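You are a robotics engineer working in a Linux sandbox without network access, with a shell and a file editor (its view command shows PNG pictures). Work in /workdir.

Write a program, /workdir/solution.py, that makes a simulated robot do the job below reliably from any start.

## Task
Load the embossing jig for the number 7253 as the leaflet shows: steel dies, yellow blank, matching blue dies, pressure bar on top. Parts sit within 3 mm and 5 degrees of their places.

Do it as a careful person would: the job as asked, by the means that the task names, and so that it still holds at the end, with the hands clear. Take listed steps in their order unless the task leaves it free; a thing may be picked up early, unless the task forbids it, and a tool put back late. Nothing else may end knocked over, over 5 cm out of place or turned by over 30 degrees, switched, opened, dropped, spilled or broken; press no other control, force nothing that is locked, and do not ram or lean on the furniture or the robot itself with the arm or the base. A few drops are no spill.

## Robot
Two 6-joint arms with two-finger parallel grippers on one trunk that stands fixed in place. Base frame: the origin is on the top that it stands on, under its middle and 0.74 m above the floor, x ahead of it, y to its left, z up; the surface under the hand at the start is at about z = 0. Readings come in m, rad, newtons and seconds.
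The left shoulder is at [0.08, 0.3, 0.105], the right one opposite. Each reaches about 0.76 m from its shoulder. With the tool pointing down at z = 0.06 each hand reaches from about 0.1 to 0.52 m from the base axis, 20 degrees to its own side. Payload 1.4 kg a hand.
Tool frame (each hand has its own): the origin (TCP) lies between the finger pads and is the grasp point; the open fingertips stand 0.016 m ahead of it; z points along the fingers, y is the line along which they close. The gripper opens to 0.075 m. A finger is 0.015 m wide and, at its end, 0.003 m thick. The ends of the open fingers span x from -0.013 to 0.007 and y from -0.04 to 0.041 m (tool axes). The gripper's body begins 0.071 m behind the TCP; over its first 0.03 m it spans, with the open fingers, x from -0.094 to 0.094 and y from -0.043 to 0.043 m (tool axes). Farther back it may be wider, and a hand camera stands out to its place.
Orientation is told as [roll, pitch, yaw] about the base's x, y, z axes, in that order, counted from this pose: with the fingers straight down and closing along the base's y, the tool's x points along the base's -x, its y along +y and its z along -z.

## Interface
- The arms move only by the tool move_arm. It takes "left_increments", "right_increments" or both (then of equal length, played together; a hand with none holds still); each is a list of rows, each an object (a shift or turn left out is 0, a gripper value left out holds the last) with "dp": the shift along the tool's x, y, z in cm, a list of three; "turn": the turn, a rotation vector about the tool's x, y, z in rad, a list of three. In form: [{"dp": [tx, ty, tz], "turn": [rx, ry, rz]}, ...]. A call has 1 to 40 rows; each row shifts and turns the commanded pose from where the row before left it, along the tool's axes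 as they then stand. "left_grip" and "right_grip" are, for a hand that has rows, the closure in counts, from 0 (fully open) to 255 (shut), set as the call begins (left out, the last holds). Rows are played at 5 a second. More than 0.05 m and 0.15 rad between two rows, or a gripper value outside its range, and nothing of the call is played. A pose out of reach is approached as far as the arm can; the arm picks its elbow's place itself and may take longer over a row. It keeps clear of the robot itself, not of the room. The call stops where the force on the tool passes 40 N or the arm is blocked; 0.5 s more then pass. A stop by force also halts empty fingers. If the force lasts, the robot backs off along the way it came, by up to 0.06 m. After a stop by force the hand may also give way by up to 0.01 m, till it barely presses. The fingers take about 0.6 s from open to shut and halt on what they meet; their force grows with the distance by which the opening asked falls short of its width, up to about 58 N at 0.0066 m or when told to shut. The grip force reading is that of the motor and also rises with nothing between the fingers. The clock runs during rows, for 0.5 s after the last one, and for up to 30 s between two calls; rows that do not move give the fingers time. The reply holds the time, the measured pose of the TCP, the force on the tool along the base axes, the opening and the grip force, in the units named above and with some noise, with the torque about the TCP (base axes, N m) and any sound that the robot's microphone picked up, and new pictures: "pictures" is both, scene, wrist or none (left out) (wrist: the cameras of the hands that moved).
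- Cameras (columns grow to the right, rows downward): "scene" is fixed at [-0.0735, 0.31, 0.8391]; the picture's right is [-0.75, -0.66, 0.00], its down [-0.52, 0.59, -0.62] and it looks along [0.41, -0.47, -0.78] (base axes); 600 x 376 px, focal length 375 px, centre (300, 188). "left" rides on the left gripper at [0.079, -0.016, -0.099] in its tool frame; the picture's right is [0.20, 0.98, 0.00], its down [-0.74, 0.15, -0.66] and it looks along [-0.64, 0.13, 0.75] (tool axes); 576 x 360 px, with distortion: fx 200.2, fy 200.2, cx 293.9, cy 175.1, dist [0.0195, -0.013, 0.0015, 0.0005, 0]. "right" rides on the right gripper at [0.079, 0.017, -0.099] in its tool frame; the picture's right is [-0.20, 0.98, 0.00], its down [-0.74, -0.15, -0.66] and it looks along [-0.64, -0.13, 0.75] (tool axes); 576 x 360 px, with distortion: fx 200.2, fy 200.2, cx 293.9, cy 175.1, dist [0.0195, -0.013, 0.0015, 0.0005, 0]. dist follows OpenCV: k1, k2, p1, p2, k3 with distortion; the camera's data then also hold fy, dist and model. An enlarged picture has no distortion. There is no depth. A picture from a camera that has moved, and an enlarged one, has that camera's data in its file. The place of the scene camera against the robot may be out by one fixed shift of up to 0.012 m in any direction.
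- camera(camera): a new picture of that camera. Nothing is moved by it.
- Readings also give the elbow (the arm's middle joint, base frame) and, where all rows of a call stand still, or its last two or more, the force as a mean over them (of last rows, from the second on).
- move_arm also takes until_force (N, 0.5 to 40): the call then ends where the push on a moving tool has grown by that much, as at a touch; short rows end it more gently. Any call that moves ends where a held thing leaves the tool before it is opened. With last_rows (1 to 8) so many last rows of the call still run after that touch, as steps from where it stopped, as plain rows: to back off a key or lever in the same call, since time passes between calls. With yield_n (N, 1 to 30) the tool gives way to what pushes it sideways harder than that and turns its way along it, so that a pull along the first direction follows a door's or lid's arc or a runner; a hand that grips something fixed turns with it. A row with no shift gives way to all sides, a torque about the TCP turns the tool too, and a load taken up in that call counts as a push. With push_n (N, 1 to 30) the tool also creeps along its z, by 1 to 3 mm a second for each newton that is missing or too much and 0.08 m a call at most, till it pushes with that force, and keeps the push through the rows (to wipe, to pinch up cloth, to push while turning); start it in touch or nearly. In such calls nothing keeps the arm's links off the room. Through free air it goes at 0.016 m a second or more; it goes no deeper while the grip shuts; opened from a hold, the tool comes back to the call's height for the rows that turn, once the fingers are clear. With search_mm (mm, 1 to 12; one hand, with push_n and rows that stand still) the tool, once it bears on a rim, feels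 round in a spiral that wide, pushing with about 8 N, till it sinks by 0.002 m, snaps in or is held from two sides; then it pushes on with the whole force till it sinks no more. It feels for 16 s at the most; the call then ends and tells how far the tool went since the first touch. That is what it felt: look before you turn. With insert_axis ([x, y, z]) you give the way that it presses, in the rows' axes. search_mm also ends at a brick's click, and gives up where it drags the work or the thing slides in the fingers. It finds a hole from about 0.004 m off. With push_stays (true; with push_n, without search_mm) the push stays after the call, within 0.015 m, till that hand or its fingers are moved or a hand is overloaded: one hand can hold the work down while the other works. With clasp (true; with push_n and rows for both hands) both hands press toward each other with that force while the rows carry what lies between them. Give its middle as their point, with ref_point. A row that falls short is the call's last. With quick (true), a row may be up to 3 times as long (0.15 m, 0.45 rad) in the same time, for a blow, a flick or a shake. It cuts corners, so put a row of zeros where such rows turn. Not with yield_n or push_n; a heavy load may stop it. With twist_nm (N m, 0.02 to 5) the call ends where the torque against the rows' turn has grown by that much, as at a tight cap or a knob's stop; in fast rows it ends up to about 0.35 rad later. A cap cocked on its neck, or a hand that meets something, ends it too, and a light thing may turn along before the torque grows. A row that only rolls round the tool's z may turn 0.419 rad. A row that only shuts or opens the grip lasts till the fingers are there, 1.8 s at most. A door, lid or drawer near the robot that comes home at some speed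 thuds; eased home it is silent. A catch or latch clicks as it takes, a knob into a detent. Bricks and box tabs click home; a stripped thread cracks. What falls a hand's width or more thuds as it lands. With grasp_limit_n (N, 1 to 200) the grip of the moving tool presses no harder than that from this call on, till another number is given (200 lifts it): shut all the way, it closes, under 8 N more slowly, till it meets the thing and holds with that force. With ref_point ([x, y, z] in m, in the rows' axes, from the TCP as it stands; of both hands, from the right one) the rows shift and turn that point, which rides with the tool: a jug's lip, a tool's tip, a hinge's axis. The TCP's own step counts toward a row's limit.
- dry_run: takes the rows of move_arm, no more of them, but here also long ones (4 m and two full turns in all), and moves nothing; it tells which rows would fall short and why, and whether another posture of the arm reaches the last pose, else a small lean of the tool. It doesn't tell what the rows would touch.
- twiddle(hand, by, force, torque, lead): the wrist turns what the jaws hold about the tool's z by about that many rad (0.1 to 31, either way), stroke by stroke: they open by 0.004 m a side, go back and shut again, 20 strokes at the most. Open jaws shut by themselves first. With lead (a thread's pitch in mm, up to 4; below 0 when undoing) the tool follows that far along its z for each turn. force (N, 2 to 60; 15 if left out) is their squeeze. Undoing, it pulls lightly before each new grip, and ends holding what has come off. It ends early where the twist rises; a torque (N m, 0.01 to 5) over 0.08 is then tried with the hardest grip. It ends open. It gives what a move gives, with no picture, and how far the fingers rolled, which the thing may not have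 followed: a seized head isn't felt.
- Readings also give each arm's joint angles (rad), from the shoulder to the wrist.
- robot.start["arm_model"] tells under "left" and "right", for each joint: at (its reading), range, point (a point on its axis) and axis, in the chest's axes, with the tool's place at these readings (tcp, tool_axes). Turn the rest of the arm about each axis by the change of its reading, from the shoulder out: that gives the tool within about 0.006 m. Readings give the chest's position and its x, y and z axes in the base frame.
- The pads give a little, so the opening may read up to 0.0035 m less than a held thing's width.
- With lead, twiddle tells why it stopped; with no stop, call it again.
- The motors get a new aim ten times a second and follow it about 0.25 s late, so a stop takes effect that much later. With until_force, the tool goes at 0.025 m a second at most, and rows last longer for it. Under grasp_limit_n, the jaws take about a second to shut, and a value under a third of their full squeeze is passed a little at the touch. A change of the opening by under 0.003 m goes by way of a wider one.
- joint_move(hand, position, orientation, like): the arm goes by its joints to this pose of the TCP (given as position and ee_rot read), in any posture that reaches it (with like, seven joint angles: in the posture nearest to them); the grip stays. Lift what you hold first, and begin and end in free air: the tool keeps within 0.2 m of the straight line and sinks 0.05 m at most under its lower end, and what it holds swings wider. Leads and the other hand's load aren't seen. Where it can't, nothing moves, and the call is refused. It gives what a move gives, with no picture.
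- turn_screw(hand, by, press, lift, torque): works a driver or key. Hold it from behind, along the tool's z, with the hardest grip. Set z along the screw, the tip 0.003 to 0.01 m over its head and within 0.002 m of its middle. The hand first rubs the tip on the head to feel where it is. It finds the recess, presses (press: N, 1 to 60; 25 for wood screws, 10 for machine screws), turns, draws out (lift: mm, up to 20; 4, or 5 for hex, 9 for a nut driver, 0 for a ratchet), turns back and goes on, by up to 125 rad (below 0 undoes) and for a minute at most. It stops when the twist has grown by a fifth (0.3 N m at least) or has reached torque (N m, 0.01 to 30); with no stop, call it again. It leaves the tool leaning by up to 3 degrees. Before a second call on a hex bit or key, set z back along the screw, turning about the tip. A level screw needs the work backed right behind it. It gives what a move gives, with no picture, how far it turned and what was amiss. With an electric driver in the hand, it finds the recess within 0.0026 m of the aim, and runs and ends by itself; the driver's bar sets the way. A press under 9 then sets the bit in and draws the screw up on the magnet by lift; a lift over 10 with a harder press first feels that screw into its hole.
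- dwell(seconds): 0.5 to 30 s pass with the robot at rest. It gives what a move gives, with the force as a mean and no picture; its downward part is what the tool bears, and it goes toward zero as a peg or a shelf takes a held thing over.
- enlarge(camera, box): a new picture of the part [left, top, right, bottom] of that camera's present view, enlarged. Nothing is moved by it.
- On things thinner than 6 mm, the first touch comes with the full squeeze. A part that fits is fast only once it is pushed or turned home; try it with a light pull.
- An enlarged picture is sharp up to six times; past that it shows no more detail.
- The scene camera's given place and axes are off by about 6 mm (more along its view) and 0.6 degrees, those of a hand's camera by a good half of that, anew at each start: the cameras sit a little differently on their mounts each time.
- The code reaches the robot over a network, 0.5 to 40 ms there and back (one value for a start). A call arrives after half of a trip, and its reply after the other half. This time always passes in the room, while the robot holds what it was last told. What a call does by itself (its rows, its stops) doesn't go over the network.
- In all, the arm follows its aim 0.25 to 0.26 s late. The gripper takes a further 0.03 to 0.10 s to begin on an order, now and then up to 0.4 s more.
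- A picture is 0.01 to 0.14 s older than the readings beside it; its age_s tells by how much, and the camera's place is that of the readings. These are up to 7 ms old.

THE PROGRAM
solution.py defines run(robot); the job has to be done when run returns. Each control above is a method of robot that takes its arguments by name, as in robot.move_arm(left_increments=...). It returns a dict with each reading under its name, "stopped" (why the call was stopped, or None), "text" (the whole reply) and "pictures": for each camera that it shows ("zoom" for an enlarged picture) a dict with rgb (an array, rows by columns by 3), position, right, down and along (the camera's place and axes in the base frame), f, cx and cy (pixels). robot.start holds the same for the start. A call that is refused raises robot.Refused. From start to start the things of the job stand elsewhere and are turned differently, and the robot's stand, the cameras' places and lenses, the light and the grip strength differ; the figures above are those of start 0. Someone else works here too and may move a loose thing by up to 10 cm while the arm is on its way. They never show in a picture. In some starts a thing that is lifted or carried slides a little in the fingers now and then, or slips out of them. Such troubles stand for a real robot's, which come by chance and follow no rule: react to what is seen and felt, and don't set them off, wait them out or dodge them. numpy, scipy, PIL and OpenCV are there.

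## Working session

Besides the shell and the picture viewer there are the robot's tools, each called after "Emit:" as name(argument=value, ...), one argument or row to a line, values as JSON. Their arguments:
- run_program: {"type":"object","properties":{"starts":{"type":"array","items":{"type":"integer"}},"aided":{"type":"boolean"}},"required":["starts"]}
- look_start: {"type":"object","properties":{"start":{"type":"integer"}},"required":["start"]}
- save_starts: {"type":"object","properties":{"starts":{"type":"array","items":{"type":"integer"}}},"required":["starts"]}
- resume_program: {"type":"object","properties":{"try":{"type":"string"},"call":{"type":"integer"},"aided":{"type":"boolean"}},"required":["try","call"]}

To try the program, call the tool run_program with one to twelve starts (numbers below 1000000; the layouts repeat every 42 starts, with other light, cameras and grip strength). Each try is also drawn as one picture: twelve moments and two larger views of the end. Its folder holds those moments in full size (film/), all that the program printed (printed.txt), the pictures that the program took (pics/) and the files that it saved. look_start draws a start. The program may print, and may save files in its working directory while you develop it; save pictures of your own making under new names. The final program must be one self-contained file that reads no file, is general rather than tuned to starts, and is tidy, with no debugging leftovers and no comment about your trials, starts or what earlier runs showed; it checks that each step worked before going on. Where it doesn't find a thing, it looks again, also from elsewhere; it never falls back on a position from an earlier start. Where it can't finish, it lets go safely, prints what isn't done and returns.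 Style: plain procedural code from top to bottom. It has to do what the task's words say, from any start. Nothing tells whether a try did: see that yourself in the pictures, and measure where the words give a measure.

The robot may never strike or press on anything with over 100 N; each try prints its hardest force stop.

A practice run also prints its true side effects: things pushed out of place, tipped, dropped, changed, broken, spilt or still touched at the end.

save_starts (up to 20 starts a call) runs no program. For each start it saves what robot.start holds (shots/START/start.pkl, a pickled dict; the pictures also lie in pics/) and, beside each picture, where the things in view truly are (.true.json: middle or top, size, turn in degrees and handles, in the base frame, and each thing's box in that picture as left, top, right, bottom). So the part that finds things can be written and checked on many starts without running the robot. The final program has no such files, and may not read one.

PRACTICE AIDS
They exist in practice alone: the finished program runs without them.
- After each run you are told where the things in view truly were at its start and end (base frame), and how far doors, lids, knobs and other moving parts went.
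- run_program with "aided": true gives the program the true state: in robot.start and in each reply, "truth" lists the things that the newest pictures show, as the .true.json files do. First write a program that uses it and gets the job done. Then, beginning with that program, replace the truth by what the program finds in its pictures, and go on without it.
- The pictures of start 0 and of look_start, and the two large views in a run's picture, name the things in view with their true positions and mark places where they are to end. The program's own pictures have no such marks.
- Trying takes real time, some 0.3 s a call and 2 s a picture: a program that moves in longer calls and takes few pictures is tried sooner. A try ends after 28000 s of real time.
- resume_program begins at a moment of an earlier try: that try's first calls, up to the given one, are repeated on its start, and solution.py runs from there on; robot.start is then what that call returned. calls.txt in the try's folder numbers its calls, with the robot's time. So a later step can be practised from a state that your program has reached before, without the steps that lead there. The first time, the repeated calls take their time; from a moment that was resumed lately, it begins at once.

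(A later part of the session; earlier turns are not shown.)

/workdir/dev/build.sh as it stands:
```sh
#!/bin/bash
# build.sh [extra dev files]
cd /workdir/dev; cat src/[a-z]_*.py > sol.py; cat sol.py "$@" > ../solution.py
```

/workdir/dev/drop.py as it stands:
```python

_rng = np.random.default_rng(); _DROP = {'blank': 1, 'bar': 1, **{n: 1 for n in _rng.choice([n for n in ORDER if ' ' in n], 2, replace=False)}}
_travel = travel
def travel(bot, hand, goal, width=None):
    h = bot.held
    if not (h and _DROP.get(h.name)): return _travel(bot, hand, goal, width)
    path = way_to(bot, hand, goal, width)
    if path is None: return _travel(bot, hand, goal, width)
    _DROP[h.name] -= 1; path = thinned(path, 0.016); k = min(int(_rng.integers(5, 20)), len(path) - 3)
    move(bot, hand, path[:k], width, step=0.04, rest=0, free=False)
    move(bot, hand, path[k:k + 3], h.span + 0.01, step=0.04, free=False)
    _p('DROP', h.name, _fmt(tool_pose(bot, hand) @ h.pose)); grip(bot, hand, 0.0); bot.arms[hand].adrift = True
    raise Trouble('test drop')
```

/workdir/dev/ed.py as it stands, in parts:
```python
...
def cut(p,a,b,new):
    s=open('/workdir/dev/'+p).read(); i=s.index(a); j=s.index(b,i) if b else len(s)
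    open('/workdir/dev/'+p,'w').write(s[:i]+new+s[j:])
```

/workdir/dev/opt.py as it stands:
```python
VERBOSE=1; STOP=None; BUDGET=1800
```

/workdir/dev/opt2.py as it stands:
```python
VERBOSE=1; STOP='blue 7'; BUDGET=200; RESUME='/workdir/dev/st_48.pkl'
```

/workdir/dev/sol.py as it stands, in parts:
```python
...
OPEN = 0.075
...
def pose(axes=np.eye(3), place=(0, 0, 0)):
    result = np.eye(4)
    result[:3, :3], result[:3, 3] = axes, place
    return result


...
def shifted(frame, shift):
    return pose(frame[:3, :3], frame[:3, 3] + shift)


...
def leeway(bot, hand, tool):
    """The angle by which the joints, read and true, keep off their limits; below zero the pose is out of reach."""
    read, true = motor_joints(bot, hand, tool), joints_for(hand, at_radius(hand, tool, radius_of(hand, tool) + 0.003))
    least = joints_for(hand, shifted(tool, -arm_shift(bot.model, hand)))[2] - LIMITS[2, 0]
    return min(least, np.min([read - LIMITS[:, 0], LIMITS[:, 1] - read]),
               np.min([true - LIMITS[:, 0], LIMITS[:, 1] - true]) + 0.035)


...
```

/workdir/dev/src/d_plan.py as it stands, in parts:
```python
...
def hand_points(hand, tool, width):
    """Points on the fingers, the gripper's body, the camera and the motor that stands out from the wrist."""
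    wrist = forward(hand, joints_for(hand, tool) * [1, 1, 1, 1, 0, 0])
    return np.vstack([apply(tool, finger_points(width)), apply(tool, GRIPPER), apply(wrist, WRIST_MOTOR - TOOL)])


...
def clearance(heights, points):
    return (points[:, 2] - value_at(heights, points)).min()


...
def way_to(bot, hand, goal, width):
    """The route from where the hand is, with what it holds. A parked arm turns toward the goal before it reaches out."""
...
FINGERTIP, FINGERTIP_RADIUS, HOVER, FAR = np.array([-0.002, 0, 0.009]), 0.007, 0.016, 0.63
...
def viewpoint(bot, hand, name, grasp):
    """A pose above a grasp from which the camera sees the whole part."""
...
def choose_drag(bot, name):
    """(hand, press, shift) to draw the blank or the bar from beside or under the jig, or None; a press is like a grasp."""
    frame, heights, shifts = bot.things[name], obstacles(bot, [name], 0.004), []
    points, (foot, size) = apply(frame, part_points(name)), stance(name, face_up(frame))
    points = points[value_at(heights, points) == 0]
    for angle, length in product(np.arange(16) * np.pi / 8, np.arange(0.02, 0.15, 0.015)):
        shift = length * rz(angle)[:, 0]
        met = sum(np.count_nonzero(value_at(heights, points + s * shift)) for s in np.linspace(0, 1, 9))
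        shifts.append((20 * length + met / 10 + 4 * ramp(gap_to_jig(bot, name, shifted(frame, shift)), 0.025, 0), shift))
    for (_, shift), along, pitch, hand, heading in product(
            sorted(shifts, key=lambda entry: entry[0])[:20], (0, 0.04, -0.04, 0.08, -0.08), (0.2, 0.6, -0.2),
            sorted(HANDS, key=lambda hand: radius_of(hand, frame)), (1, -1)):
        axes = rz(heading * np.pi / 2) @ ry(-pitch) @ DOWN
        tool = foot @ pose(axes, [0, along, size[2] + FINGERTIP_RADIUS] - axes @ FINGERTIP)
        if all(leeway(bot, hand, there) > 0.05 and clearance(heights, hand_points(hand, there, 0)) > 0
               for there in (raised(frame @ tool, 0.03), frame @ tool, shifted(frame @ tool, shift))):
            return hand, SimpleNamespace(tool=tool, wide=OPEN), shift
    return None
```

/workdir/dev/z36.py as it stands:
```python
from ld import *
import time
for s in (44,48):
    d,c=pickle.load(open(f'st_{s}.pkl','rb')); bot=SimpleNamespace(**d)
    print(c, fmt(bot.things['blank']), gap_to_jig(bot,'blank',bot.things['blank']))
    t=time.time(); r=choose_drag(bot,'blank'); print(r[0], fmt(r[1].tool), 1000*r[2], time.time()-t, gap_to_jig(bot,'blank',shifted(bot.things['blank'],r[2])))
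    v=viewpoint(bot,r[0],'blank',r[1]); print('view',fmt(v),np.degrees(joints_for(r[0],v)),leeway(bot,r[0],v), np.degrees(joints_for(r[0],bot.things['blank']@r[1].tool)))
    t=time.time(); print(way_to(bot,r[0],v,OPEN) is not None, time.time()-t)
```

```bash
cd /workdir/dev; python - <<'E'
from ed import *
cut('src/d_plan.py','        tool = foot @ pose(axes, [0, along',None,'''        press = SimpleNamespace(tool=foot @ pose(axes, [0, along, size[2] + FINGERTIP_RADIUS] - axes @ FINGERTIP), wide=OPEN)
        stroke = [shifted(frame @ press.tool, offset) for offset in ([0, 0, 0.03], 0, shift)]
        if all(leeway(bot, hand, tool) > 0.05 and clearance(heights, hand_points(hand, tool, 0)) > 0 for tool in stroke):
            view = viewpoint(bot, hand, name, press)
            if leeway(bot, hand, view) > 0.03 and way_to(bot, hand, view, OPEN):
                return hand, press, shift
    return None
''')
E
./build.sh dbg.py opt2.py; python z36.py
```

```text
922 [421.7   3.1  -1.3] r[ 0.1 -0.8] y-0.6 0.0018710204628135385
right [-0.  -3.7 16.4] r[-11.4   0. ] y-90.0 [ 24.9 -60.1   0. ] 0.05041694641113281 0.027159788376380195
view [420.7 -83.1  85.1] r[-11.4   0.9] y-90.5 [32.3 32.8 70.3 69.9  9.2 56.8] 0.329765139174677 [40.7 46.8 62.9 62.   8.1 48.4]
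True 0.012477874755859375
845 [384.1 -61.7  -1.5] r[-0.  0.] y57.2 -0.0030415604201136093
right [-0.   3.7 16.4] r[11.4  0. ] y90.0 [24.7 24.7  0. ] 0.05549216270446777 0.026881844929628335
view [311.2 -14.7  84.9] r[6.2 9.6] y147.2 [ 47.1  24.   83.3  70.7 -11.3 -79.7] 0.2693486663340341 [ 35.5  31.2  88.7  55.8 -10.6 -67.9]
True 0.011416912078857422
```

Emit:
resume_program(
  try="036_start48",
  call=845,
  aided=true,
)

```text
start 48: the program ran to its end; ended at 1229 s after 77 calls; force stops 0; side effects: none; picture: runs/039_start48/film.png
truly, at the start (base frame, m): embossing jig middle [0.271, -0.083, 0.036], turned 154.0 degrees; plate blank middle [0.487, 0.033, 0.019], turned -92.0 degrees; pressure bar middle [0.512, -0.273, 0.007], turned -85.0 degrees; steel die middle [0.152, 0.178, 0.008], turned 163.0 degrees; steel die middle [0.347, 0.089, 0.008], turned -175.0 degrees; steel die middle [0.141, 0.089, 0.008], turned 46.0 degrees; steel die middle [0.298, 0.28, 0.008], turned 104.0 degrees; nylon die middle [0.204, -0.464, 0.007], turned 49.0 degrees; nylon die middle [0.349, -0.34, 0.007], turned -156.0 degrees; nylon die middle [0.421, -0.477, 0.007], turned -93.0 degrees; nylon die middle [0.259, -0.358, 0.007], turned 101.0 degrees; reflective tape roll middle [0.61, 0.33, 0.013], turned -180.0 degrees; reflective tape roll middle [0.62, 0.45, 0.013], turned -180.0 degrees; wooden batten middle [0.487, 0.033, 0.009], turned -92.0 degrees; printing screen middle [0.405, 0.59, 0.01], turned -87.0 degrees; embossing leaflet middle [0.674, -0.108, 0.133], turned -92.0 degrees
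truly, at the end (base frame, m): embossing jig middle [0.271, -0.083, 0.036], turned 154.0 degrees; plate blank middle [0.271, -0.083, 0.037], turned -26.0 degrees; pressure bar middle [0.512, -0.273, 0.007], turned -85.0 degrees; steel die middle [0.339, -0.116, 0.029], turned 154.0 degrees; steel die middle [0.294, -0.094, 0.029], turned 153.0 degrees; steel die middle [0.249, -0.072, 0.029], turned 154.0 degrees; steel die middle [0.204, -0.05, 0.029], turned 154.0 degrees; nylon die middle [0.204, -0.464, 0.007], turned 49.0 degrees; nylon die middle [0.349, -0.34, 0.007], turned -156.0 degrees; nylon die middle [0.421, -0.477, 0.007], turned -93.0 degrees; nylon die middle [0.259, -0.358, 0.007], turned 101.0 degrees; wooden batten middle [0.487, 0.033, 0.009], turned -92.0 degrees; printing screen middle [0.405, 0.59, 0.01], turned -87.0 degrees; embossing leaflet middle [0.674, -0.108, 0.133], turned -92.0 degrees
[868] The blank does not lie as expected.
```

```bash
cd /workdir/dev; ./build.sh dbg.py opt.py drop.py; rm -rf src_v9; cp -r src src_v9
```

```text
(no output)
```

Emit:
run_program(
  starts=[53,54,55,56,57,58,59,60,61,62,63,64],
  aided=true,
)

```text
start 53: the program ran to its end; ended at 883 s after 733 calls; force stops 0; side effects: none; picture: runs/040_start53/film.png
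truly, at the start (base frame, m): embossing jig middle [0.457, 0.219, 0.036], turned 48.0 degrees; plate blank middle [0.515, 0.126, 0.019], turned -139.0 degrees; pressure bar middle [0.308, -0.045, 0.007], turned -102.0 degrees; steel die middle [0.252, 0.273, 0.008], turned -147.0 degrees; steel die middle [0.378, 0.299, 0.008], turned 129.0 degrees; steel die middle [0.732, 0.216, 0.008], turned 52.0 degrees; steel die middle [0.284, 0.395, 0.008], turned -32.0 degrees; nylon die middle [0.092, 0.078, 0.007], turned -32.0 degrees; nylon die middle [0.203, -0.216, 0.007], turned -115.0 degrees; nylon die middle [0.266, 0.095, 0.007], turned -86.0 degrees; nylon die middle [0.202, 0.039, 0.007], turned -114.0 degrees; reflective tape roll middle [0.255, -0.339, 0.013], turned 135.0 degrees; reflective tape roll middle [0.361, -0.375, 0.013], turned 135.0 degrees; reflective tape roll middle [0.449, -0.315, 0.013], turned 135.0 degrees; reflective tape roll middle [0.269, -0.453, 0.013], turned 135.0 degrees; reflective tape roll middle [0.17, -0.41, 0.013], turned 135.0 degrees
truly, at the end (base frame, m): embossing jig middle [0.457, 0.219, 0.036], turned 48.0 degrees; plate blank middle [0.505, 0.18, 0.013], turned -132.0 degrees; pressure bar middle [0.308, -0.045, 0.007], turned -102.0 degrees; steel die middle [0.406, 0.163, 0.029], turned 48.0 degrees; steel die middle [0.44, 0.2, 0.029], turned 48.0 degrees; steel die middle [0.474, 0.238, 0.029], turned 48.0 degrees; steel die middle [0.507, 0.275, 0.029], turned 48.0 degrees; nylon die middle [0.092, 0.078, 0.007], turned -32.0 degrees; nylon die middle [0.203, -0.216, 0.007], turned -115.0 degrees; nylon die middle [0.266, 0.095, 0.007], turned -86.0 degrees; nylon die middle [0.202, 0.039, 0.007], turned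 -114.0 degrees; reflective tape roll middle [0.17, -0.41, 0.013], turned 135.0 degrees; reflective tape roll middle [0.269, -0.453, 0.013], turned 135.0 degrees; reflective tape roll middle [0.255, -0.339, 0.013], turned 135.0 degrees; reflective tape roll middle [0.361, -0.375, 0.013], turned 135.0 degrees; reflective tape roll middle [0.449, -0.315, 0.013], turned 135.0 degrees
[369] Test drop.
[370] The blank has slipped out of the fingers.
[409] The fingers have not got down beside the blank.
[410] The left arm has not got to its goal.
[440] The fingers have not got down beside the blank.
[471] The fingers have not got down beside the blank.
[476] The left arm has no clear way.
[485] The blank does not lie where it was seen.
[499] The blank does not lie where it was seen.
[506] The blank does not lie as expected.
[527] The fingers have missed the blank.
[532] The blank does not lie where it was seen.
[562] The fingers have not got down beside the blank.
[563] The right arm has not got to its goal.
[595] The right arm has not got to its goal.
[620] The right arm has not got to its goal.
[636] The right arm has not got to its goal.
[664] The right arm has not got to its goal.
[698] The fingers have not got down beside the blank.
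[725] The right arm has not got to its goal.
[729] The blank does not lie where it was seen.
[733] Not done: blank, blue 7, blue 2, blue 5, blue 3, bar.

start 54: the program ran to its end; ended at 960 s after 781 calls; force stops 0; side effects: none; picture: runs/040_start54/film.png
truly, at the start (base frame, m): embossing jig middle [0.345, -0.03, 0.036], turned -90.0 degrees; plate blank middle [0.494, 0.077, 0.019], turned -90.0 degrees; pressure bar middle [0.481, -0.385, 0.007], turned 126.0 degrees; steel die middle [0.406, 0.2, 0.008], turned 104.0 degrees; steel die middle [0.432, 0.347, 0.008], turned -95.0 degrees; steel die middle [0.187, 0.097, 0.008], turned 128.0 degrees; steel die middle [0.213, 0.252, 0.008], turned -52.0 degrees; nylon die middle [0.344, -0.258, 0.007], turned -81.0 degrees; nylon die middle [0.269, -0.341, 0.007], turned -107.0 degrees; nylon die middle [0.474, -0.101, 0.007], turned 17.0 degrees; nylon die middle [0.229, -0.127, 0.007], turned 135.0 degrees; wooden batten middle [0.494, 0.077, 0.009], turned -90.0 degrees; reflective tape roll middle [0.61, 0.43, 0.013], turned -180.0 degrees; reflective tape roll middle [0.62, -0.46, 0.013], turned 180.0 degrees; reflective tape roll middle [0.71, 0.38, 0.013], turned 180.0 degrees; reflective tape roll middle [0.62, 0.55, 0.013], turned -180.0 degrees
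truly, at the end (base frame, m): embossing jig middle [0.345, -0.03, 0.036], turned -90.0 degrees; plate blank middle [0.345, -0.029, 0.037], turned -90.0 degrees; pressure bar middle [0.345, -0.03, 0.059], turned -90.0 degrees; steel die middle [0.345, 0.045, 0.029], turned -90.0 degrees; steel die middle [0.345, -0.005, 0.029], turned -90.0 degrees; steel die middle [0.345, -0.055, 0.029], turned -90.0 degrees; nylon die middle [0.345, 0.045, 0.045], turned -90.0 degrees; nylon die middle [0.345, -0.005, 0.045], turned -90.0 degrees; nylon die middle [0.345, -0.055, 0.045], turned -90.0 degrees; nylon die middle [0.345, -0.105, 0.045], turned -90.0 degrees; printing screen middle [0.405, 0.69, 0.01], turned -87.0 degrees
[169] Test drop.
[170] The steel 2 has slipped out of the fingers.
[281] Test drop.
[282] The steel 3 has slipped out of the fingers.
[387] Test drop.
[388] The blank has slipped out of the fingers.
[416] The blank does not lie as expected.
[438] The blank does not lie as expected.
[726] Test drop.
[727] The bar has slipped out of the fingers.
[781] The jig is loaded.

start 55: the program ran to its end; ended at 757 s after 669 calls; force stops 1, the hardest at 40 N; side effects: none; picture: runs/040_start55/film.png
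truly, at the start (base frame, m): embossing jig middle [0.345, -0.03, 0.036], turned -90.0 degrees; plate blank middle [0.47, 0.178, 0.019], turned -73.0 degrees; pressure bar middle [0.508, -0.186, 0.007], turned 102.0 degrees; steel die middle [0.385, 0.372, 0.008], turned -74.0 degrees; steel die middle [0.23, 0.312, 0.008], turned -103.0 degrees; steel die middle [0.187, -0.034, 0.008], turned 82.0 degrees; steel die middle [0.262, 0.23, 0.008], turned 101.0 degrees; nylon die middle [0.223, -0.206, 0.007], turned -110.0 degrees; nylon die middle [0.532, -0.35, 0.007], turned 97.0 degrees; nylon die middle [0.438, -0.143, 0.007], turned 4.0 degrees; nylon die middle [0.354, -0.317, 0.007], turned -82.0 degrees; wooden batten middle [0.47, 0.178, 0.009], turned -73.0 degrees; reflective tape roll middle [0.61, 0.43, 0.013], turned -180.0 degrees; reflective tape roll middle [0.62, -0.46, 0.013], turned 180.0 degrees; reflective tape roll middle [0.71, 0.38, 0.013], turned 180.0 degrees; reflective tape roll middle [0.62, 0.55, 0.013], turned -180.0 degrees
truly, at the end (base frame, m): embossing jig middle [0.345, -0.03, 0.036], turned -90.0 degrees; plate blank middle [0.414, 0.048, 0.011], turned -90.0 degrees; pressure bar middle [0.508, -0.186, 0.007], turned 102.0 degrees; steel die middle [0.345, 0.045, 0.029], turned -90.0 degrees; steel die middle [0.345, -0.005, 0.029], turned -90.0 degrees; steel die middle [0.345, -0.055, 0.029], turned -90.0 degrees; steel die middle [0.345, -0.105, 0.029], turned -90.0 degrees; nylon die middle [0.223, -0.206, 0.007], turned -110.0 degrees; nylon die middle [0.532, -0.35, 0.007], turned 97.0 degrees; nylon die middle [0.438, -0.143, 0.007], turned 4.0 degrees; nylon die middle [0.354, -0.317, 0.007], turned -82.0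 degrees; printing screen middle [0.405, 0.69, 0.01], turned -87.0 degrees
[151] Test drop.
[152] The steel 2 has slipped out of the fingers.
[324] Test drop.
[325] The blank has slipped out of the fingers.
[332] The left arm has no clear way.
[333] The left arm has not got to its goal.
[353] The fingers have not got down beside the blank.
[377] The fingers have not got down beside the blank.
[399] The fingers have not got down beside the blank.
[414] The left arm was stopped: stopped in row 2 (left hand): the force on the tool passed its limit at 40 n (the readings are from after the stop); the commanded pose is now the measured one.
[439] The fingers have not got down beside the blank.
[464] The fingers have not got down beside the blank.
[493] The fingers have not got down beside the blank.
[514] The fingers have not got down beside the blank.
[544] The fingers have not got down beside the blank.
[568] The fingers have not got down beside the blank.
[588] The fingers have not got down beside the blank.
[595] The left arm has not got to its goal.
[597] The left arm has not got to its goal.
[621] The fingers have not got down beside the blank.
[629] The left arm has not got to its goal.
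[631] The left arm has not got to its goal.
[658] The fingers have not got down beside the blank.
[665] The left arm has not got to its goal.
[669] Not done: blank, blue 7, blue 2, blue 5, blue 3, bar.

start 56: the program ran to its end; ended at 955 s after 891 calls; force stops 1, the hardest at 40 N; side effects: none; picture: runs/040_start56/film.png
truly, at the start (base frame, m): embossing jig middle [0.345, -0.03, 0.036], turned -90.0 degrees; plate blank middle [0.443, 0.146, 0.019], turned -86.0 degrees; pressure bar middle [0.499, -0.139, 0.007], turned -76.0 degrees; steel die middle [0.394, 0.319, 0.008], turned 121.0 degrees; steel die middle [0.185, 0.385, 0.008], turned -151.0 degrees; steel die middle [0.273, 0.195, 0.008], turned -166.0 degrees; steel die middle [0.215, 0.015, 0.008], turned 124.0 degrees; nylon die middle [0.465, -0.323, 0.007], turned -67.0 degrees; nylon die middle [0.327, -0.259, 0.007], turned -118.0 degrees; nylon die middle [0.272, -0.446, 0.007], turned 178.0 degrees; nylon die middle [0.155, -0.063, 0.007], turned -73.0 degrees; reflective tape roll middle [0.61, 0.43, 0.013], turned -180.0 degrees; reflective tape roll middle [0.62, -0.46, 0.013], turned 180.0 degrees; reflective tape roll middle [0.71, 0.38, 0.013], turned 180.0 degrees; reflective tape roll middle [0.62, 0.55, 0.013], turned -180.0 degrees; reflective tape roll middle [0.72, -0.41, 0.013], turned 180.0 degrees
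truly, at the end (base frame, m): embossing jig middle [0.345, -0.03, 0.036], turned -90.0 degrees; plate blank middle [0.417, 0.077, 0.01], turned -85.0 degrees; pressure bar middle [0.499, -0.139, 0.007], turned -76.0 degrees; steel die middle [0.345, 0.045, 0.029], turned -90.0 degrees; steel die middle [0.345, -0.005, 0.029], turned -90.0 degrees; steel die middle [0.345, -0.055, 0.029], turned -90.0 degrees; steel die middle [0.345, -0.105, 0.029], turned -90.0 degrees; nylon die middle [0.465, -0.323, 0.007], turned -67.0 degrees; nylon die middle [0.327, -0.259, 0.007], turned -118.0 degrees; nylon die middle [0.272, -0.446, 0.007], turned 178.0 degrees; nylon die middle [0.155, -0.063, 0.007], turned -73.0 degrees; printing screen middle [0.405, 0.69, 0.01], turned -87.0 degrees
[321] The fingers have not got down beside the steel 3.
[347] Test drop.
[348] The steel 3 has slipped out of the fingers.
[420] Test drop.
[421] The blank has slipped out of the fingers.
[455] The fingers have not got down beside the blank.
[488] The fingers have not got down beside the blank.
[511] The fingers have not got down beside the blank.
[535] The left arm has not got to its goal.
[559] The fingers have not got down beside the blank.
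[596] The left arm has not got to its goal.
[619] The left arm has not got to its goal.
[649] The fingers have not got down beside the blank.
[681] The left arm has not got to its goal.
[710] The fingers have not got down beside the blank.
[736] The fingers have not got down beside the blank.
[768] The left arm has not got to its goal.
[799] The fingers have not got down beside the blank.
[828] The fingers have not got down beside the blank.
[852] The fingers have not got down beside the blank.
[876] The fingers have not got down beside the blank.
[887] The left arm was stopped: stopped in row 3 (left hand): the force on the tool passed its limit at 40 n (the readings are from after the stop); the commanded pose is now the measured one.
[891] Not done: blank, blue 7, blue 2, blue 5, blue 3, bar.

start 57: the program ran to its end; ended at 1278 s after 962 calls; force stops 0; side effects: none; picture: runs/040_start57/film.png
truly, at the start (base frame, m): embossing jig middle [0.289, -0.162, 0.036], turned -167.0 degrees; plate blank middle [0.538, -0.055, 0.019], turned -88.0 degrees; pressure bar middle [0.467, -0.254, 0.007], turned -90.0 degrees; steel die middle [0.364, 0.197, 0.008], turned -34.0 degrees; steel die middle [0.151, 0.117, 0.008], turned 124.0 degrees; steel die middle [0.198, 0.007, 0.008], turned 32.0 degrees; steel die middle [0.398, -0.028, 0.008], turned 76.0 degrees; nylon die middle [0.52, -0.33, 0.007], turned 164.0 degrees; nylon die middle [0.299, -0.425, 0.007], turned 106.0 degrees; nylon die middle [0.386, -0.52, 0.007], turned -158.0 degrees; nylon die middle [0.332, -0.331, 0.007], turned -140.0 degrees; reflective tape roll middle [0.61, 0.33, 0.013], turned -180.0 degrees; wooden batten middle [0.538, -0.055, 0.009], turned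 -88.0 degrees; printing screen middle [0.405, 0.59, 0.01], turned -87.0 degrees; embossing leaflet middle [0.679, -0.13, 0.133], turned -90.0 degrees; reflective tape roll middle [0.71, 0.28, 0.013], turned 180.0 degrees
truly, at the end (base frame, m): embossing jig middle [0.289, -0.162, 0.036], turned -167.0 degrees; plate blank middle [0.289, -0.162, 0.037], turned -167.0 degrees; pressure bar middle [0.289, -0.162, 0.059], turned -167.0 degrees; steel die middle [0.362, -0.145, 0.029], turned -167.0 degrees; steel die middle [0.313, -0.156, 0.029], turned -167.0 degrees; steel die middle [0.265, -0.168, 0.029], turned -167.0 degrees; steel die middle [0.216, -0.18, 0.029], turned -167.0 degrees; nylon die middle [0.362, -0.144, 0.045], turned -166.0 degrees; nylon die middle [0.313, -0.156, 0.045], turned -166.0 degrees; nylon die middle [0.265, -0.168, 0.045], turned -166.0 degrees; nylon die middle [0.216, -0.179, 0.045], turned -167.0 degrees; printing screen middle [0.405, 0.59, 0.01], turned -87.0 degrees
[111] Test drop.
[112] The steel 7 has slipped out of the fingers.
[128] The steel 7 does not lie where it was seen.
[142] The steel 7 does not lie where it was seen.
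[154] The steel 7 does not lie where it was seen.
[167] The steel 7 does not lie where it was seen.
[475] Test drop.
[476] The blank has slipped out of the fingers.
[501] The fingers have missed the blank.
[531] The right arm has not got to its goal.
[539] The left arm has no clear way.
[560] The right arm has not got to its goal.
[672] Test drop.
[673] The blue 7 has slipped out of the fingers.
[908] Test drop.
[909] The bar has slipped out of the fingers.
[962] The jig is loaded.

start 58: the program ran to its end; ended at 972 s after 831 calls; force stops 0; side effects: none; picture: runs/040_start58/film.png
truly, at the start (base frame, m): embossing jig middle [0.336, -0.131, 0.036], turned -45.0 degrees; plate blank middle [0.325, 0.1, 0.019], turned -41.0 degrees; pressure bar middle [0.539, -0.101, 0.007], turned -40.0 degrees; steel die middle [0.188, 0.213, 0.008], turned 12.0 degrees; steel die middle [0.174, 0.013, 0.008], turned -49.0 degrees; steel die middle [0.1, 0.046, 0.008], turned 81.0 degrees; steel die middle [0.361, -0.033, 0.008], turned -129.0 degrees; nylon die middle [0.373, -0.311, 0.007], turned 63.0 degrees; nylon die middle [0.269, -0.303, 0.007], turned -151.0 degrees; nylon die middle [0.569, -0.246, 0.007], turned 93.0 degrees; nylon die middle [0.394, -0.438, 0.007], turned -12.0 degrees; reflective tape roll middle [0.198, 0.382, 0.013], turned -135.0 degrees; reflective tape roll middle [0.304, 0.417, 0.013], turned -135.0 degrees; embossing leaflet middle [0.531, 0.114, 0.133], turned -46.0 degrees; reflective tape roll middle [0.226, 0.509, 0.013], turned -135.0 degrees; reflective tape roll middle [0.12, 0.474, 0.013], turned -135.0 degrees
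truly, at the end (base frame, m): embossing jig middle [0.336, -0.131, 0.036], turned -45.0 degrees; plate blank middle [0.336, -0.13, 0.037], turned 135.0 degrees; pressure bar middle [0.336, -0.131, 0.059], turned -45.0 degrees; steel die middle [0.283, -0.078, 0.029], turned -45.0 degrees; steel die middle [0.318, -0.113, 0.029], turned -45.0 degrees; steel die middle [0.354, -0.148, 0.029], turned -45.0 degrees; steel die middle [0.389, -0.184, 0.029], turned -45.0 degrees; nylon die middle [0.283, -0.078, 0.045], turned -45.0 degrees; nylon die middle [0.318, -0.113, 0.045], turned -45.0 degrees; nylon die middle [0.353, -0.149, 0.045], turned -44.0 degrees; nylon die middle [0.389, -0.184, 0.045], turned -45.0 degrees; reflective tape roll middle [0.12, 0.474, 0.013], turned -135.0 degrees; reflective tape roll middle [0.198, 0.382, 0.013], turned -135.0 degrees; reflective tape roll middle [0.226, 0.509, 0.013], turned -135.0 degrees; reflective tape roll middle [0.127, 0.58, 0.013], turned -135.0 degrees; reflective tape roll middle [0.304, 0.417, 0.013], turned -135.0 degrees
[185] The steel 5 does not lie where it was seen.
[298] Test drop.
[299] The blank has slipped out of the fingers.
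[479] Test drop.
[480] The blue 2 has slipped out of the fingers.
[488] The blue 2 does not lie where it was seen.
[496] The blue 2 does not lie where it was seen.
[504] The blue 2 does not lie as expected.
[507] The blue 2 does not lie as expected.
[515] The blue 2 does not lie where it was seen.
[681] Test drop.
[682] The blue 3 has slipped out of the fingers.
[751] Test drop.
[752] The bar has slipped out of the fingers.
[775] The fingers have not got down beside the bar.
[831] The jig is loaded.

start 59: the program ran to its end; ended at 991 s after 861 calls; force stops 0; side effects: none; picture: runs/040_start59/film.png
truly, at the start (base frame, m): embossing jig middle [0.339, 0.276, 0.036], turned 118.0 degrees; plate blank middle [0.601, 0.192, 0.019], turned -115.0 degrees; pressure bar middle [0.328, -0.123, 0.007], turned -147.0 degrees; steel die middle [0.519, 0.382, 0.008], turned 135.0 degrees; steel die middle [0.437, 0.458, 0.008], turned 126.0 degrees; steel die middle [0.528, 0.304, 0.008], turned -57.0 degrees; steel die middle [0.64, 0.381, 0.008], turned 14.0 degrees; nylon die middle [0.221, 0.135, 0.007], turned 100.0 degrees; nylon die middle [0.207, -0.07, 0.007], turned 142.0 degrees; nylon die middle [0.266, 0.062, 0.007], turned -66.0 degrees; nylon die middle [0.076, 0.121, 0.007], turned -135.0 degrees; reflective tape roll middle [0.255, -0.339, 0.013], turned 135.0 degrees; reflective tape roll middle [0.361, -0.375, 0.013], turned 135.0 degrees; reflective tape roll middle [0.449, -0.315, 0.013], turned 135.0 degrees; reflective tape roll middle [0.269, -0.453, 0.013], turned 135.0 degrees; reflective tape roll middle [0.17, -0.41, 0.013], turned 135.0 degrees
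truly, at the end (base frame, m): embossing jig middle [0.339, 0.276, 0.036], turned 118.0 degrees; plate blank middle [0.34, 0.275, 0.037], turned 117.0 degrees; pressure bar middle [0.339, 0.276, 0.059], turned -62.0 degrees; steel die middle [0.374, 0.209, 0.029], turned 118.0 degrees; steel die middle [0.351, 0.254, 0.029], turned 118.0 degrees; steel die middle [0.328, 0.298, 0.029], turned 118.0 degrees; steel die middle [0.305, 0.342, 0.029], turned 118.0 degrees; nylon die middle [0.374, 0.209, 0.045], turned 118.0 degrees; nylon die middle [0.351, 0.254, 0.045], turned 118.0 degrees; nylon die middle [0.328, 0.298, 0.045], turned 118.0 degrees; nylon die middle [0.304, 0.342, 0.045], turned 118.0 degrees; reflective tape roll middle [0.17, -0.41, 0.013], turned 135.0 degrees; reflective tape roll middle [0.269, -0.453, 0.013], turned 135.0 degrees; reflective tape roll middle [0.255, -0.339, 0.013], turned 135.0 degrees; reflective tape roll middle [0.361, -0.375, 0.013], turned 135.0 degrees; reflective tape roll middle [0.449, -0.315, 0.013], turned 135.0 degrees
[79] The steel 7 does not lie where it was seen.
[156] Test drop.
[157] The steel 2 has slipped out of the fingers.
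[257] The steel 5 has slipped out of the fingers.
[357] The left arm was stopped: stopped in row 10 (left hand): the held thing left the tool; the commanded pose is now the measured one.
[358] The steel 3 has slipped out of the fingers.
[423] Test drop.
[424] The blank has slipped out of the fingers.
[454] The fingers have not got down beside the blank.
[480] The fingers have not got down beside the blank.
[481] The left arm has not got to its goal.
[644] Test drop.
[645] The blue 5 has slipped out of the fingers.
[787] Test drop.
[788] The bar has slipped out of the fingers.
[861] The jig is loaded.

start 60: the program ran to its end; ended at 823 s after 677 calls; force stops 0; side effects: none; picture: runs/040_start60/film.png
truly, at the start (base frame, m): embossing jig middle [0.328, -0.047, 0.036], turned -90.0 degrees; plate blank middle [0.486, 0.093, 0.019], turned -95.0 degrees; pressure bar middle [0.482, -0.249, 0.007], turned -93.0 degrees; steel die middle [0.383, 0.225, 0.008], turned -8.0 degrees; steel die middle [0.319, 0.386, 0.008], turned -91.0 degrees; steel die middle [0.2, 0.062, 0.008], turned 105.0 degrees; steel die middle [0.383, 0.145, 0.008], turned -85.0 degrees; nylon die middle [0.194, -0.176, 0.007], turned 49.0 degrees; nylon die middle [0.191, -0.056, 0.007], turned -154.0 degrees; nylon die middle [0.31, -0.268, 0.007], turned -97.0 degrees; nylon die middle [0.209, -0.393, 0.007], turned 95.0 degrees; wooden batten middle [0.486, 0.093, 0.009], turned -95.0 degrees; reflective tape roll middle [0.61, 0.43, 0.013], turned -180.0 degrees; reflective tape roll middle [0.62, -0.46, 0.013], turned 180.0 degrees; reflective tape roll middle [0.71, 0.38, 0.013], turned 180.0 degrees; reflective tape roll middle [0.72, -0.41,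 0.013], turned 180.0 degrees
truly, at the end (base frame, m): embossing jig middle [0.328, -0.047, 0.036], turned -90.0 degrees; plate blank middle [0.329, -0.047, 0.037], turned -90.0 degrees; pressure bar middle [0.328, -0.047, 0.059], turned -90.0 degrees; steel die middle [0.328, 0.028, 0.029], turned -90.0 degrees; steel die middle [0.328, -0.022, 0.029], turned -90.0 degrees; steel die middle [0.328, -0.072, 0.029], turned -90.0 degrees; steel die middle [0.328, -0.122, 0.029], turned -90.0 degrees; nylon die middle [0.329, 0.028, 0.045], turned -90.0 degrees; nylon die middle [0.328, -0.022, 0.045], turned -90.0 degrees; nylon die middle [0.328, -0.072, 0.045], turned -90.0 degrees; nylon die middle [0.328, -0.122, 0.045], turned -90.0 degrees; printing screen middle [0.405, 0.69, 0.01], turned -87.0 degrees
[133] The steel 2 does not lie where it was seen.
[283] Test drop.
[284] The blank has slipped out of the fingers.
[316] Test drop.
[317] The blue 7 has slipped out of the fingers.
[416] Test drop.
[417] The blue 2 has slipped out of the fingers.
[602] Test drop.
[603] The bar has slipped out of the fingers.
[677] The jig is loaded.

start 61: the program ran to its end; ended at 1155 s after 904 calls; force stops 0; side effects: none; picture: runs/040_start61/film.png
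truly, at the start (base frame, m): embossing jig middle [0.194, -0.215, 0.036], turned 91.0 degrees; plate blank middle [0.484, 0.05, 0.019], turned -77.0 degrees; pressure bar middle [0.332, -0.207, 0.007], turned 75.0 degrees; steel die middle [0.291, 0.016, 0.008], turned 148.0 degrees; steel die middle [0.384, 0.203, 0.008], turned -66.0 degrees; steel die middle [0.481, -0.153, 0.008], turned -179.0 degrees; steel die middle [0.221, 0.152, 0.008], turned -46.0 degrees; nylon die middle [0.186, -0.002, 0.007], turned 81.0 degrees; nylon die middle [0.421, -0.293, 0.007], turned -8.0 degrees; nylon die middle [0.198, -0.446, 0.007], turned 18.0 degrees; nylon die middle [0.38, -0.483, 0.007], turned -129.0 degrees; reflective tape roll middle [0.61, 0.33, 0.013], turned -180.0 degrees; wooden batten middle [0.484, 0.05, 0.009], turned -77.0 degrees; reflective tape roll middle [0.62, 0.45, 0.013], turned -180.0 degrees; embossing leaflet middle [0.673, -0.136, 0.133], turned -93.0 degrees; printing screen middle [0.405, 0.59, 0.01], turned -87.0 degrees
truly, at the end (base frame, m): embossing jig middle [0.194, -0.215, 0.036], turned 91.0 degrees; plate blank middle [0.195, -0.215, 0.037], turned -89.0 degrees; pressure bar middle [0.283, -0.206, 0.009], turned 86.0 degrees; steel die middle [0.195, -0.29, 0.029], turned 91.0 degrees; steel die middle [0.194, -0.24, 0.029], turned 91.0 degrees; steel die middle [0.193, -0.19, 0.029], turned 91.0 degrees; steel die middle [0.192, -0.14, 0.029], turned 91.0 degrees; nylon die middle [0.196, -0.29, 0.045], turned 91.0 degrees; nylon die middle [0.194, -0.24, 0.045], turned 91.0 degrees; nylon die middle [0.194, -0.19, 0.045], turned 91.0 degrees; nylon die middle [0.193, -0.14, 0.045], turned 91.0 degrees; printing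 screen middle [0.405, 0.59, 0.01], turned -87.0 degrees
[128] Test drop.
[129] The steel 7 has slipped out of the fingers.
[259] The steel 5 does not lie where it was seen.
[279] The right arm was stopped: stopped in row 8 (right hand): the held thing left the tool; the commanded pose is now the measured one.
[280] The steel 5 has slipped out of the fingers.
[307] The right arm was stopped: stopped in row 13 (right hand): the held thing left the tool; the commanded pose is now the measured one.
[308] The steel 5 has slipped out of the fingers.
[439] Test drop.
[440] The blank has slipped out of the fingers.
[657] Test drop.
[658] The blue 5 has slipped out of the fingers.
[769] Test drop.
[770] The bar has slipped out of the fingers.
[798] The bar does not lie where it was seen.
[804] The bar does not lie where it was seen.
[811] The bar does not lie where it was seen.
[817] The bar does not lie where it was seen.
[824] The bar does not lie where it was seen.
[830] The bar does not lie where it was seen.
[836] The bar does not lie where it was seen.
[842] The bar does not lie where it was seen.
[848] The bar does not lie where it was seen.
[854] The bar does not lie where it was seen.
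[860] The bar does not lie where it was seen.
[866] The bar does not lie where it was seen.
[873] The bar does not lie where it was seen.
[879] The bar does not lie where it was seen.
[885] The bar does not lie where it was seen.
[891] The bar does not lie where it was seen.
[901] The bar does not lie where it was seen.
[904] Not done: bar.

start 62: the program ran to its end; ended at 728 s after 596 calls; force stops 0; side effects: none; picture: runs/040_start62/film.png
truly, at the start (base frame, m): embossing jig middle [0.345, -0.03, 0.036], turned -90.0 degrees; plate blank middle [0.485, 0.13, 0.019], turned -90.0 degrees; pressure bar middle [0.465, -0.186, 0.007], turned -105.0 degrees; steel die middle [0.194, 0.012, 0.008], turned -78.0 degrees; steel die middle [0.297, 0.264, 0.008], turned 40.0 degrees; steel die middle [0.43, 0.117, 0.008], turned -172.0 degrees; steel die middle [0.224, 0.368, 0.008], turned -111.0 degrees; nylon die middle [0.181, -0.276, 0.007], turned -113.0 degrees; nylon die middle [0.321, -0.452, 0.007], turned 0.0 degrees; nylon die middle [0.203, -0.117, 0.007], turned -161.0 degrees; nylon die middle [0.34, -0.308, 0.007], turned -150.0 degrees; wooden batten middle [0.485, 0.13, 0.009], turned -90.0 degrees; reflective tape roll middle [0.61, 0.43, 0.013], turned -180.0 degrees; reflective tape roll middle [0.62, -0.46, 0.013], turned 180.0 degrees; reflective tape roll middle [0.71, 0.38, 0.013], turned 180.0 degrees; reflective tape roll middle [0.62, 0.55, 0.013], turned -180.0 degrees
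truly, at the end (base frame, m): embossing jig middle [0.345, -0.03, 0.036], turned -90.0 degrees; plate blank middle [0.346, -0.029, 0.037], turned -90.0 degrees; pressure bar middle [0.465, -0.186, 0.007], turned -105.0 degrees; steel die middle [0.345, 0.045, 0.029], turned -90.0 degrees; steel die middle [0.345, -0.005, 0.029], turned -90.0 degrees; steel die middle [0.345, -0.055, 0.029], turned -90.0 degrees; steel die middle [0.345, -0.105, 0.029], turned -90.0 degrees; nylon die middle [0.178, -0.287, 0.007], turned -120.0 degrees; nylon die middle [0.321, -0.452, 0.007], turned 0.0 degrees; nylon die middle [0.203, -0.117, 0.007], turned -161.0 degrees; nylon die middle [0.34, -0.308, 0.007], turned -150.0 degrees; printing screen middle [0.405, 0.69, 0.01], turned -87.0 degrees
[119] Test drop.
[120] The steel 7 has slipped out of the fingers.
[175] The steel 2 does not lie as expected.
[317] The right arm was stopped: stopped in row 16 (right hand): the held thing left the tool; the commanded pose is now the measured one.
[318] The steel 5 has slipped out of the fingers.
[370] The steel 3 does not lie as expected.
[471] Test drop.
[472] The blank has slipped out of the fingers.
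[557] The blue 7 has slipped out of the fingers.
[562] The right arm has not got to its goal.
[564] The right arm has not got to its goal.
[566] The right arm has not got to its goal.
[568] The right arm has not got to its goal.
[570] The right arm has not got to its goal.
[572] The right arm has not got to its goal.
[574] The right arm has not got to its goal.
[576] The right arm has not got to its goal.
[578] The right arm has not got to its goal.
[580] The right arm has not got to its goal.
[582] The right arm has not got to its goal.
[584] The right arm has not got to its goal.
[586] The right arm has not got to its goal.
[588] The right arm has not got to its goal.
[590] The right arm has not got to its goal.
[592] The right arm has not got to its goal.
[594] The right arm has not got to its goal.
[596] The right arm has not got to its goal.
[596] Not done: blue 7, blue 2, blue 5, blue 3, bar.

start 63: the program ran to its end; ended at 1930 s after 1801 calls; force stops 0; side effects: np bar is still touched; picture: runs/040_start63/film.png
truly, at the start (base frame, m): embossing jig middle [0.327, 0.209, 0.036], turned -152.0 degrees; plate blank middle [0.578, 0.203, 0.019], turned -142.0 degrees; pressure bar middle [0.408, -0.01, 0.007], turned -163.0 degrees; steel die middle [0.739, 0.216, 0.008], turned 90.0 degrees; steel die middle [0.435, 0.403, 0.008], turned -164.0 degrees; steel die middle [0.536, 0.295, 0.008], turned 102.0 degrees; steel die middle [0.686, 0.456, 0.008], turned 116.0 degrees; nylon die middle [0.075, 0.049, 0.007], turned -124.0 degrees; nylon die middle [0.145, -0.211, 0.007], turned 83.0 degrees; nylon die middle [0.208, 0.04, 0.007], turned 33.0 degrees; nylon die middle [0.1, 0.139, 0.007], turned 59.0 degrees;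 reflective tape roll middle [0.255, -0.339, 0.013], turned 135.0 degrees; reflective tape roll middle [0.361, -0.375, 0.013], turned 135.0 degrees; reflective tape roll middle [0.449, -0.315, 0.013], turned 135.0 degrees; reflective tape roll middle [0.269, -0.453, 0.013], turned 135.0 degrees; reflective tape roll middle [0.17, -0.41, 0.013], turned 135.0 degrees
truly, at the end (base frame, m): embossing jig middle [0.327, 0.209, 0.036], turned -152.0 degrees; plate blank middle [0.327, 0.207, 0.037], turned 28.0 degrees; pressure bar middle [0.318, 0.204, 0.078], turned 28.0 degrees; steel die middle [0.394, 0.244, 0.029], turned -152.0 degrees; steel die middle [0.35, 0.22, 0.029], turned -153.0 degrees; steel die middle [0.306, 0.197, 0.029], turned -152.0 degrees; steel die middle [0.261, 0.173, 0.029], turned -152.0 degrees; nylon die middle [0.394, 0.243, 0.045], turned -152.0 degrees; nylon die middle [0.35, 0.22, 0.045], turned -152.0 degrees; nylon die middle [0.305, 0.197, 0.045], turned -152.0 degrees; nylon die middle [0.261, 0.173, 0.045], turned -152.0 degrees; reflective tape roll middle [0.17, -0.41, 0.013], turned 135.0 degrees; wooden batten middle [0.534, 0.251, 0.009], turned -106.0 degrees; reflective tape roll middle [0.269, -0.453, 0.013], turned 135.0 degrees; reflective tape roll middle [0.255, -0.339, 0.013], turned 135.0 degrees; reflective tape roll middle [0.361, -0.375, 0.013], turned 135.0 degrees
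[86] No hand can take the steel 7 where it lies.
[139] No hand can take the steel 7 where it lies.
[231] Test drop.
[232] The steel 7 has slipped out of the fingers.
[343] Test drop.
[344] The steel 5 has slipped out of the fingers.
[421] The steel 3 does not lie where it was seen.
[520] The fingers have missed the blank.
[540] The fingers have missed the blank.
[559] The fingers have missed the blank.
[579] The left arm was stopped: stopped in row 6 (left hand): the held thing left the tool; the commanded pose is now the measured one.
[580] The blank has slipped out of the fingers.
[608] The fingers have not got down beside the blank.
[609] The left arm has not got to its goal.
[635] The fingers have not got down beside the blank.
[665] Test drop.
[666] The blank has slipped out of the fingers.
[674] The blank does not lie as expected.
[851] The fingers have missed the blue 2.
[1100] Test drop.
[1101] The bar has slipped out of the fingers.
[1108] No hand can take the bar where it lies.
[1132] The left arm was stopped: stopped in row 5 (left hand): the held thing left the tool; the commanded pose is now the measured one.
[1133] The bar has slipped out of the fingers.
[1185] The left arm was stopped: stopped in row 5 (left hand): the held thing left the tool; the commanded pose is now the measured one.
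[1186] The bar has slipped out of the fingers.
[1239] The left arm was stopped: stopped in row 6 (left hand): the held thing left the tool; the commanded pose is now the measured one.
[1240] The bar has slipped out of the fingers.
[1436] The bar does not find its way over the pins.
[1575] The bar does not find its way over the pins.
[1713] The bar does not find its way over the pins.

start 64: the program ran to its end; ended at 1389 s after 1049 calls; force stops 0; side effects: none; picture: runs/040_start64/film.png
truly, at the start (base frame, m): embossing jig middle [0.345, -0.03, 0.036], turned -90.0 degrees; plate blank middle [0.475, 0.155, 0.019], turned -113.0 degrees; pressure bar middle [0.47, -0.178, 0.007], turned -105.0 degrees; steel die middle [0.16, 0.033, 0.008], turned 46.0 degrees; steel die middle [0.439, 0.357, 0.008], turned -159.0 degrees; steel die middle [0.165, 0.195, 0.008], turned -152.0 degrees; steel die middle [0.31, 0.268, 0.008], turned 50.0 degrees; nylon die middle [0.203, -0.062, 0.007], turned -119.0 degrees; nylon die middle [0.409, -0.419, 0.007], turned 76.0 degrees; nylon die middle [0.191, -0.318, 0.007], turned -165.0 degrees; nylon die middle [0.351, -0.293, 0.007], turned 123.0 degrees; wooden batten middle [0.475, 0.155, 0.009], turned -113.0 degrees; reflective tape roll middle [0.61, 0.43, 0.013], turned -180.0 degrees; reflective tape roll middle [0.62, -0.46, 0.013], turned 180.0 degrees; reflective tape roll middle [0.71, 0.38, 0.013], turned 180.0 degrees; reflective tape roll middle [0.62, 0.55, 0.013], turned -180.0 degrees
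truly, at the end (base frame, m): embossing jig middle [0.345, -0.03, 0.036], turned -90.0 degrees; plate blank middle [0.344, -0.031, 0.037], turned 90.0 degrees; pressure bar middle [0.282, -0.025, 0.009], turned -91.0 degrees; steel die middle [0.345, 0.045, 0.029], turned -90.0 degrees; steel die middle [0.345, -0.005, 0.029], turned -90.0 degrees; steel die middle [0.345, -0.055, 0.029], turned -90.0 degrees; steel die middle [0.345, -0.105, 0.029], turned -90.0 degrees; nylon die middle [0.345, 0.045, 0.045], turned -90.0 degrees; nylon die middle [0.345, -0.005, 0.045], turned -90.0 degrees; nylon die middle [0.345, -0.055, 0.045], turned -90.0 degrees; nylon die middle [0.345, -0.105, 0.045], turned -90.0 degrees; printing screen middle [0.405, 0.69, 0.01], turned -87.0 degrees
[284] Test drop.
[285] The steel 3 has slipped out of the fingers.
[363] Test drop.
[364] The blank has slipped out of the fingers.
[495] Test drop.
[496] The blue 2 has slipped out of the fingers.
[751] Test drop.
[752] The bar has slipped out of the fingers.
[759] The bar does not lie where it was seen.
[810] The bar does not lie where it was seen.
[841] The fingers have not got down beside the bar.
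[848] No hand can take the bar where it lies.
[877] The fingers have not got down beside the bar.
[917] The fingers have not got down beside the bar.
[947] The fingers have not got down beside the bar.
[970] No hand can take the bar where it lies.
[992] The bar does not lie as expected.
[1021] The fingers have not got down beside the bar.
[1043] No hand can take the bar where it lies.
[1046] The bar does not lie where it was seen.
[1049] Not done: bar.
```

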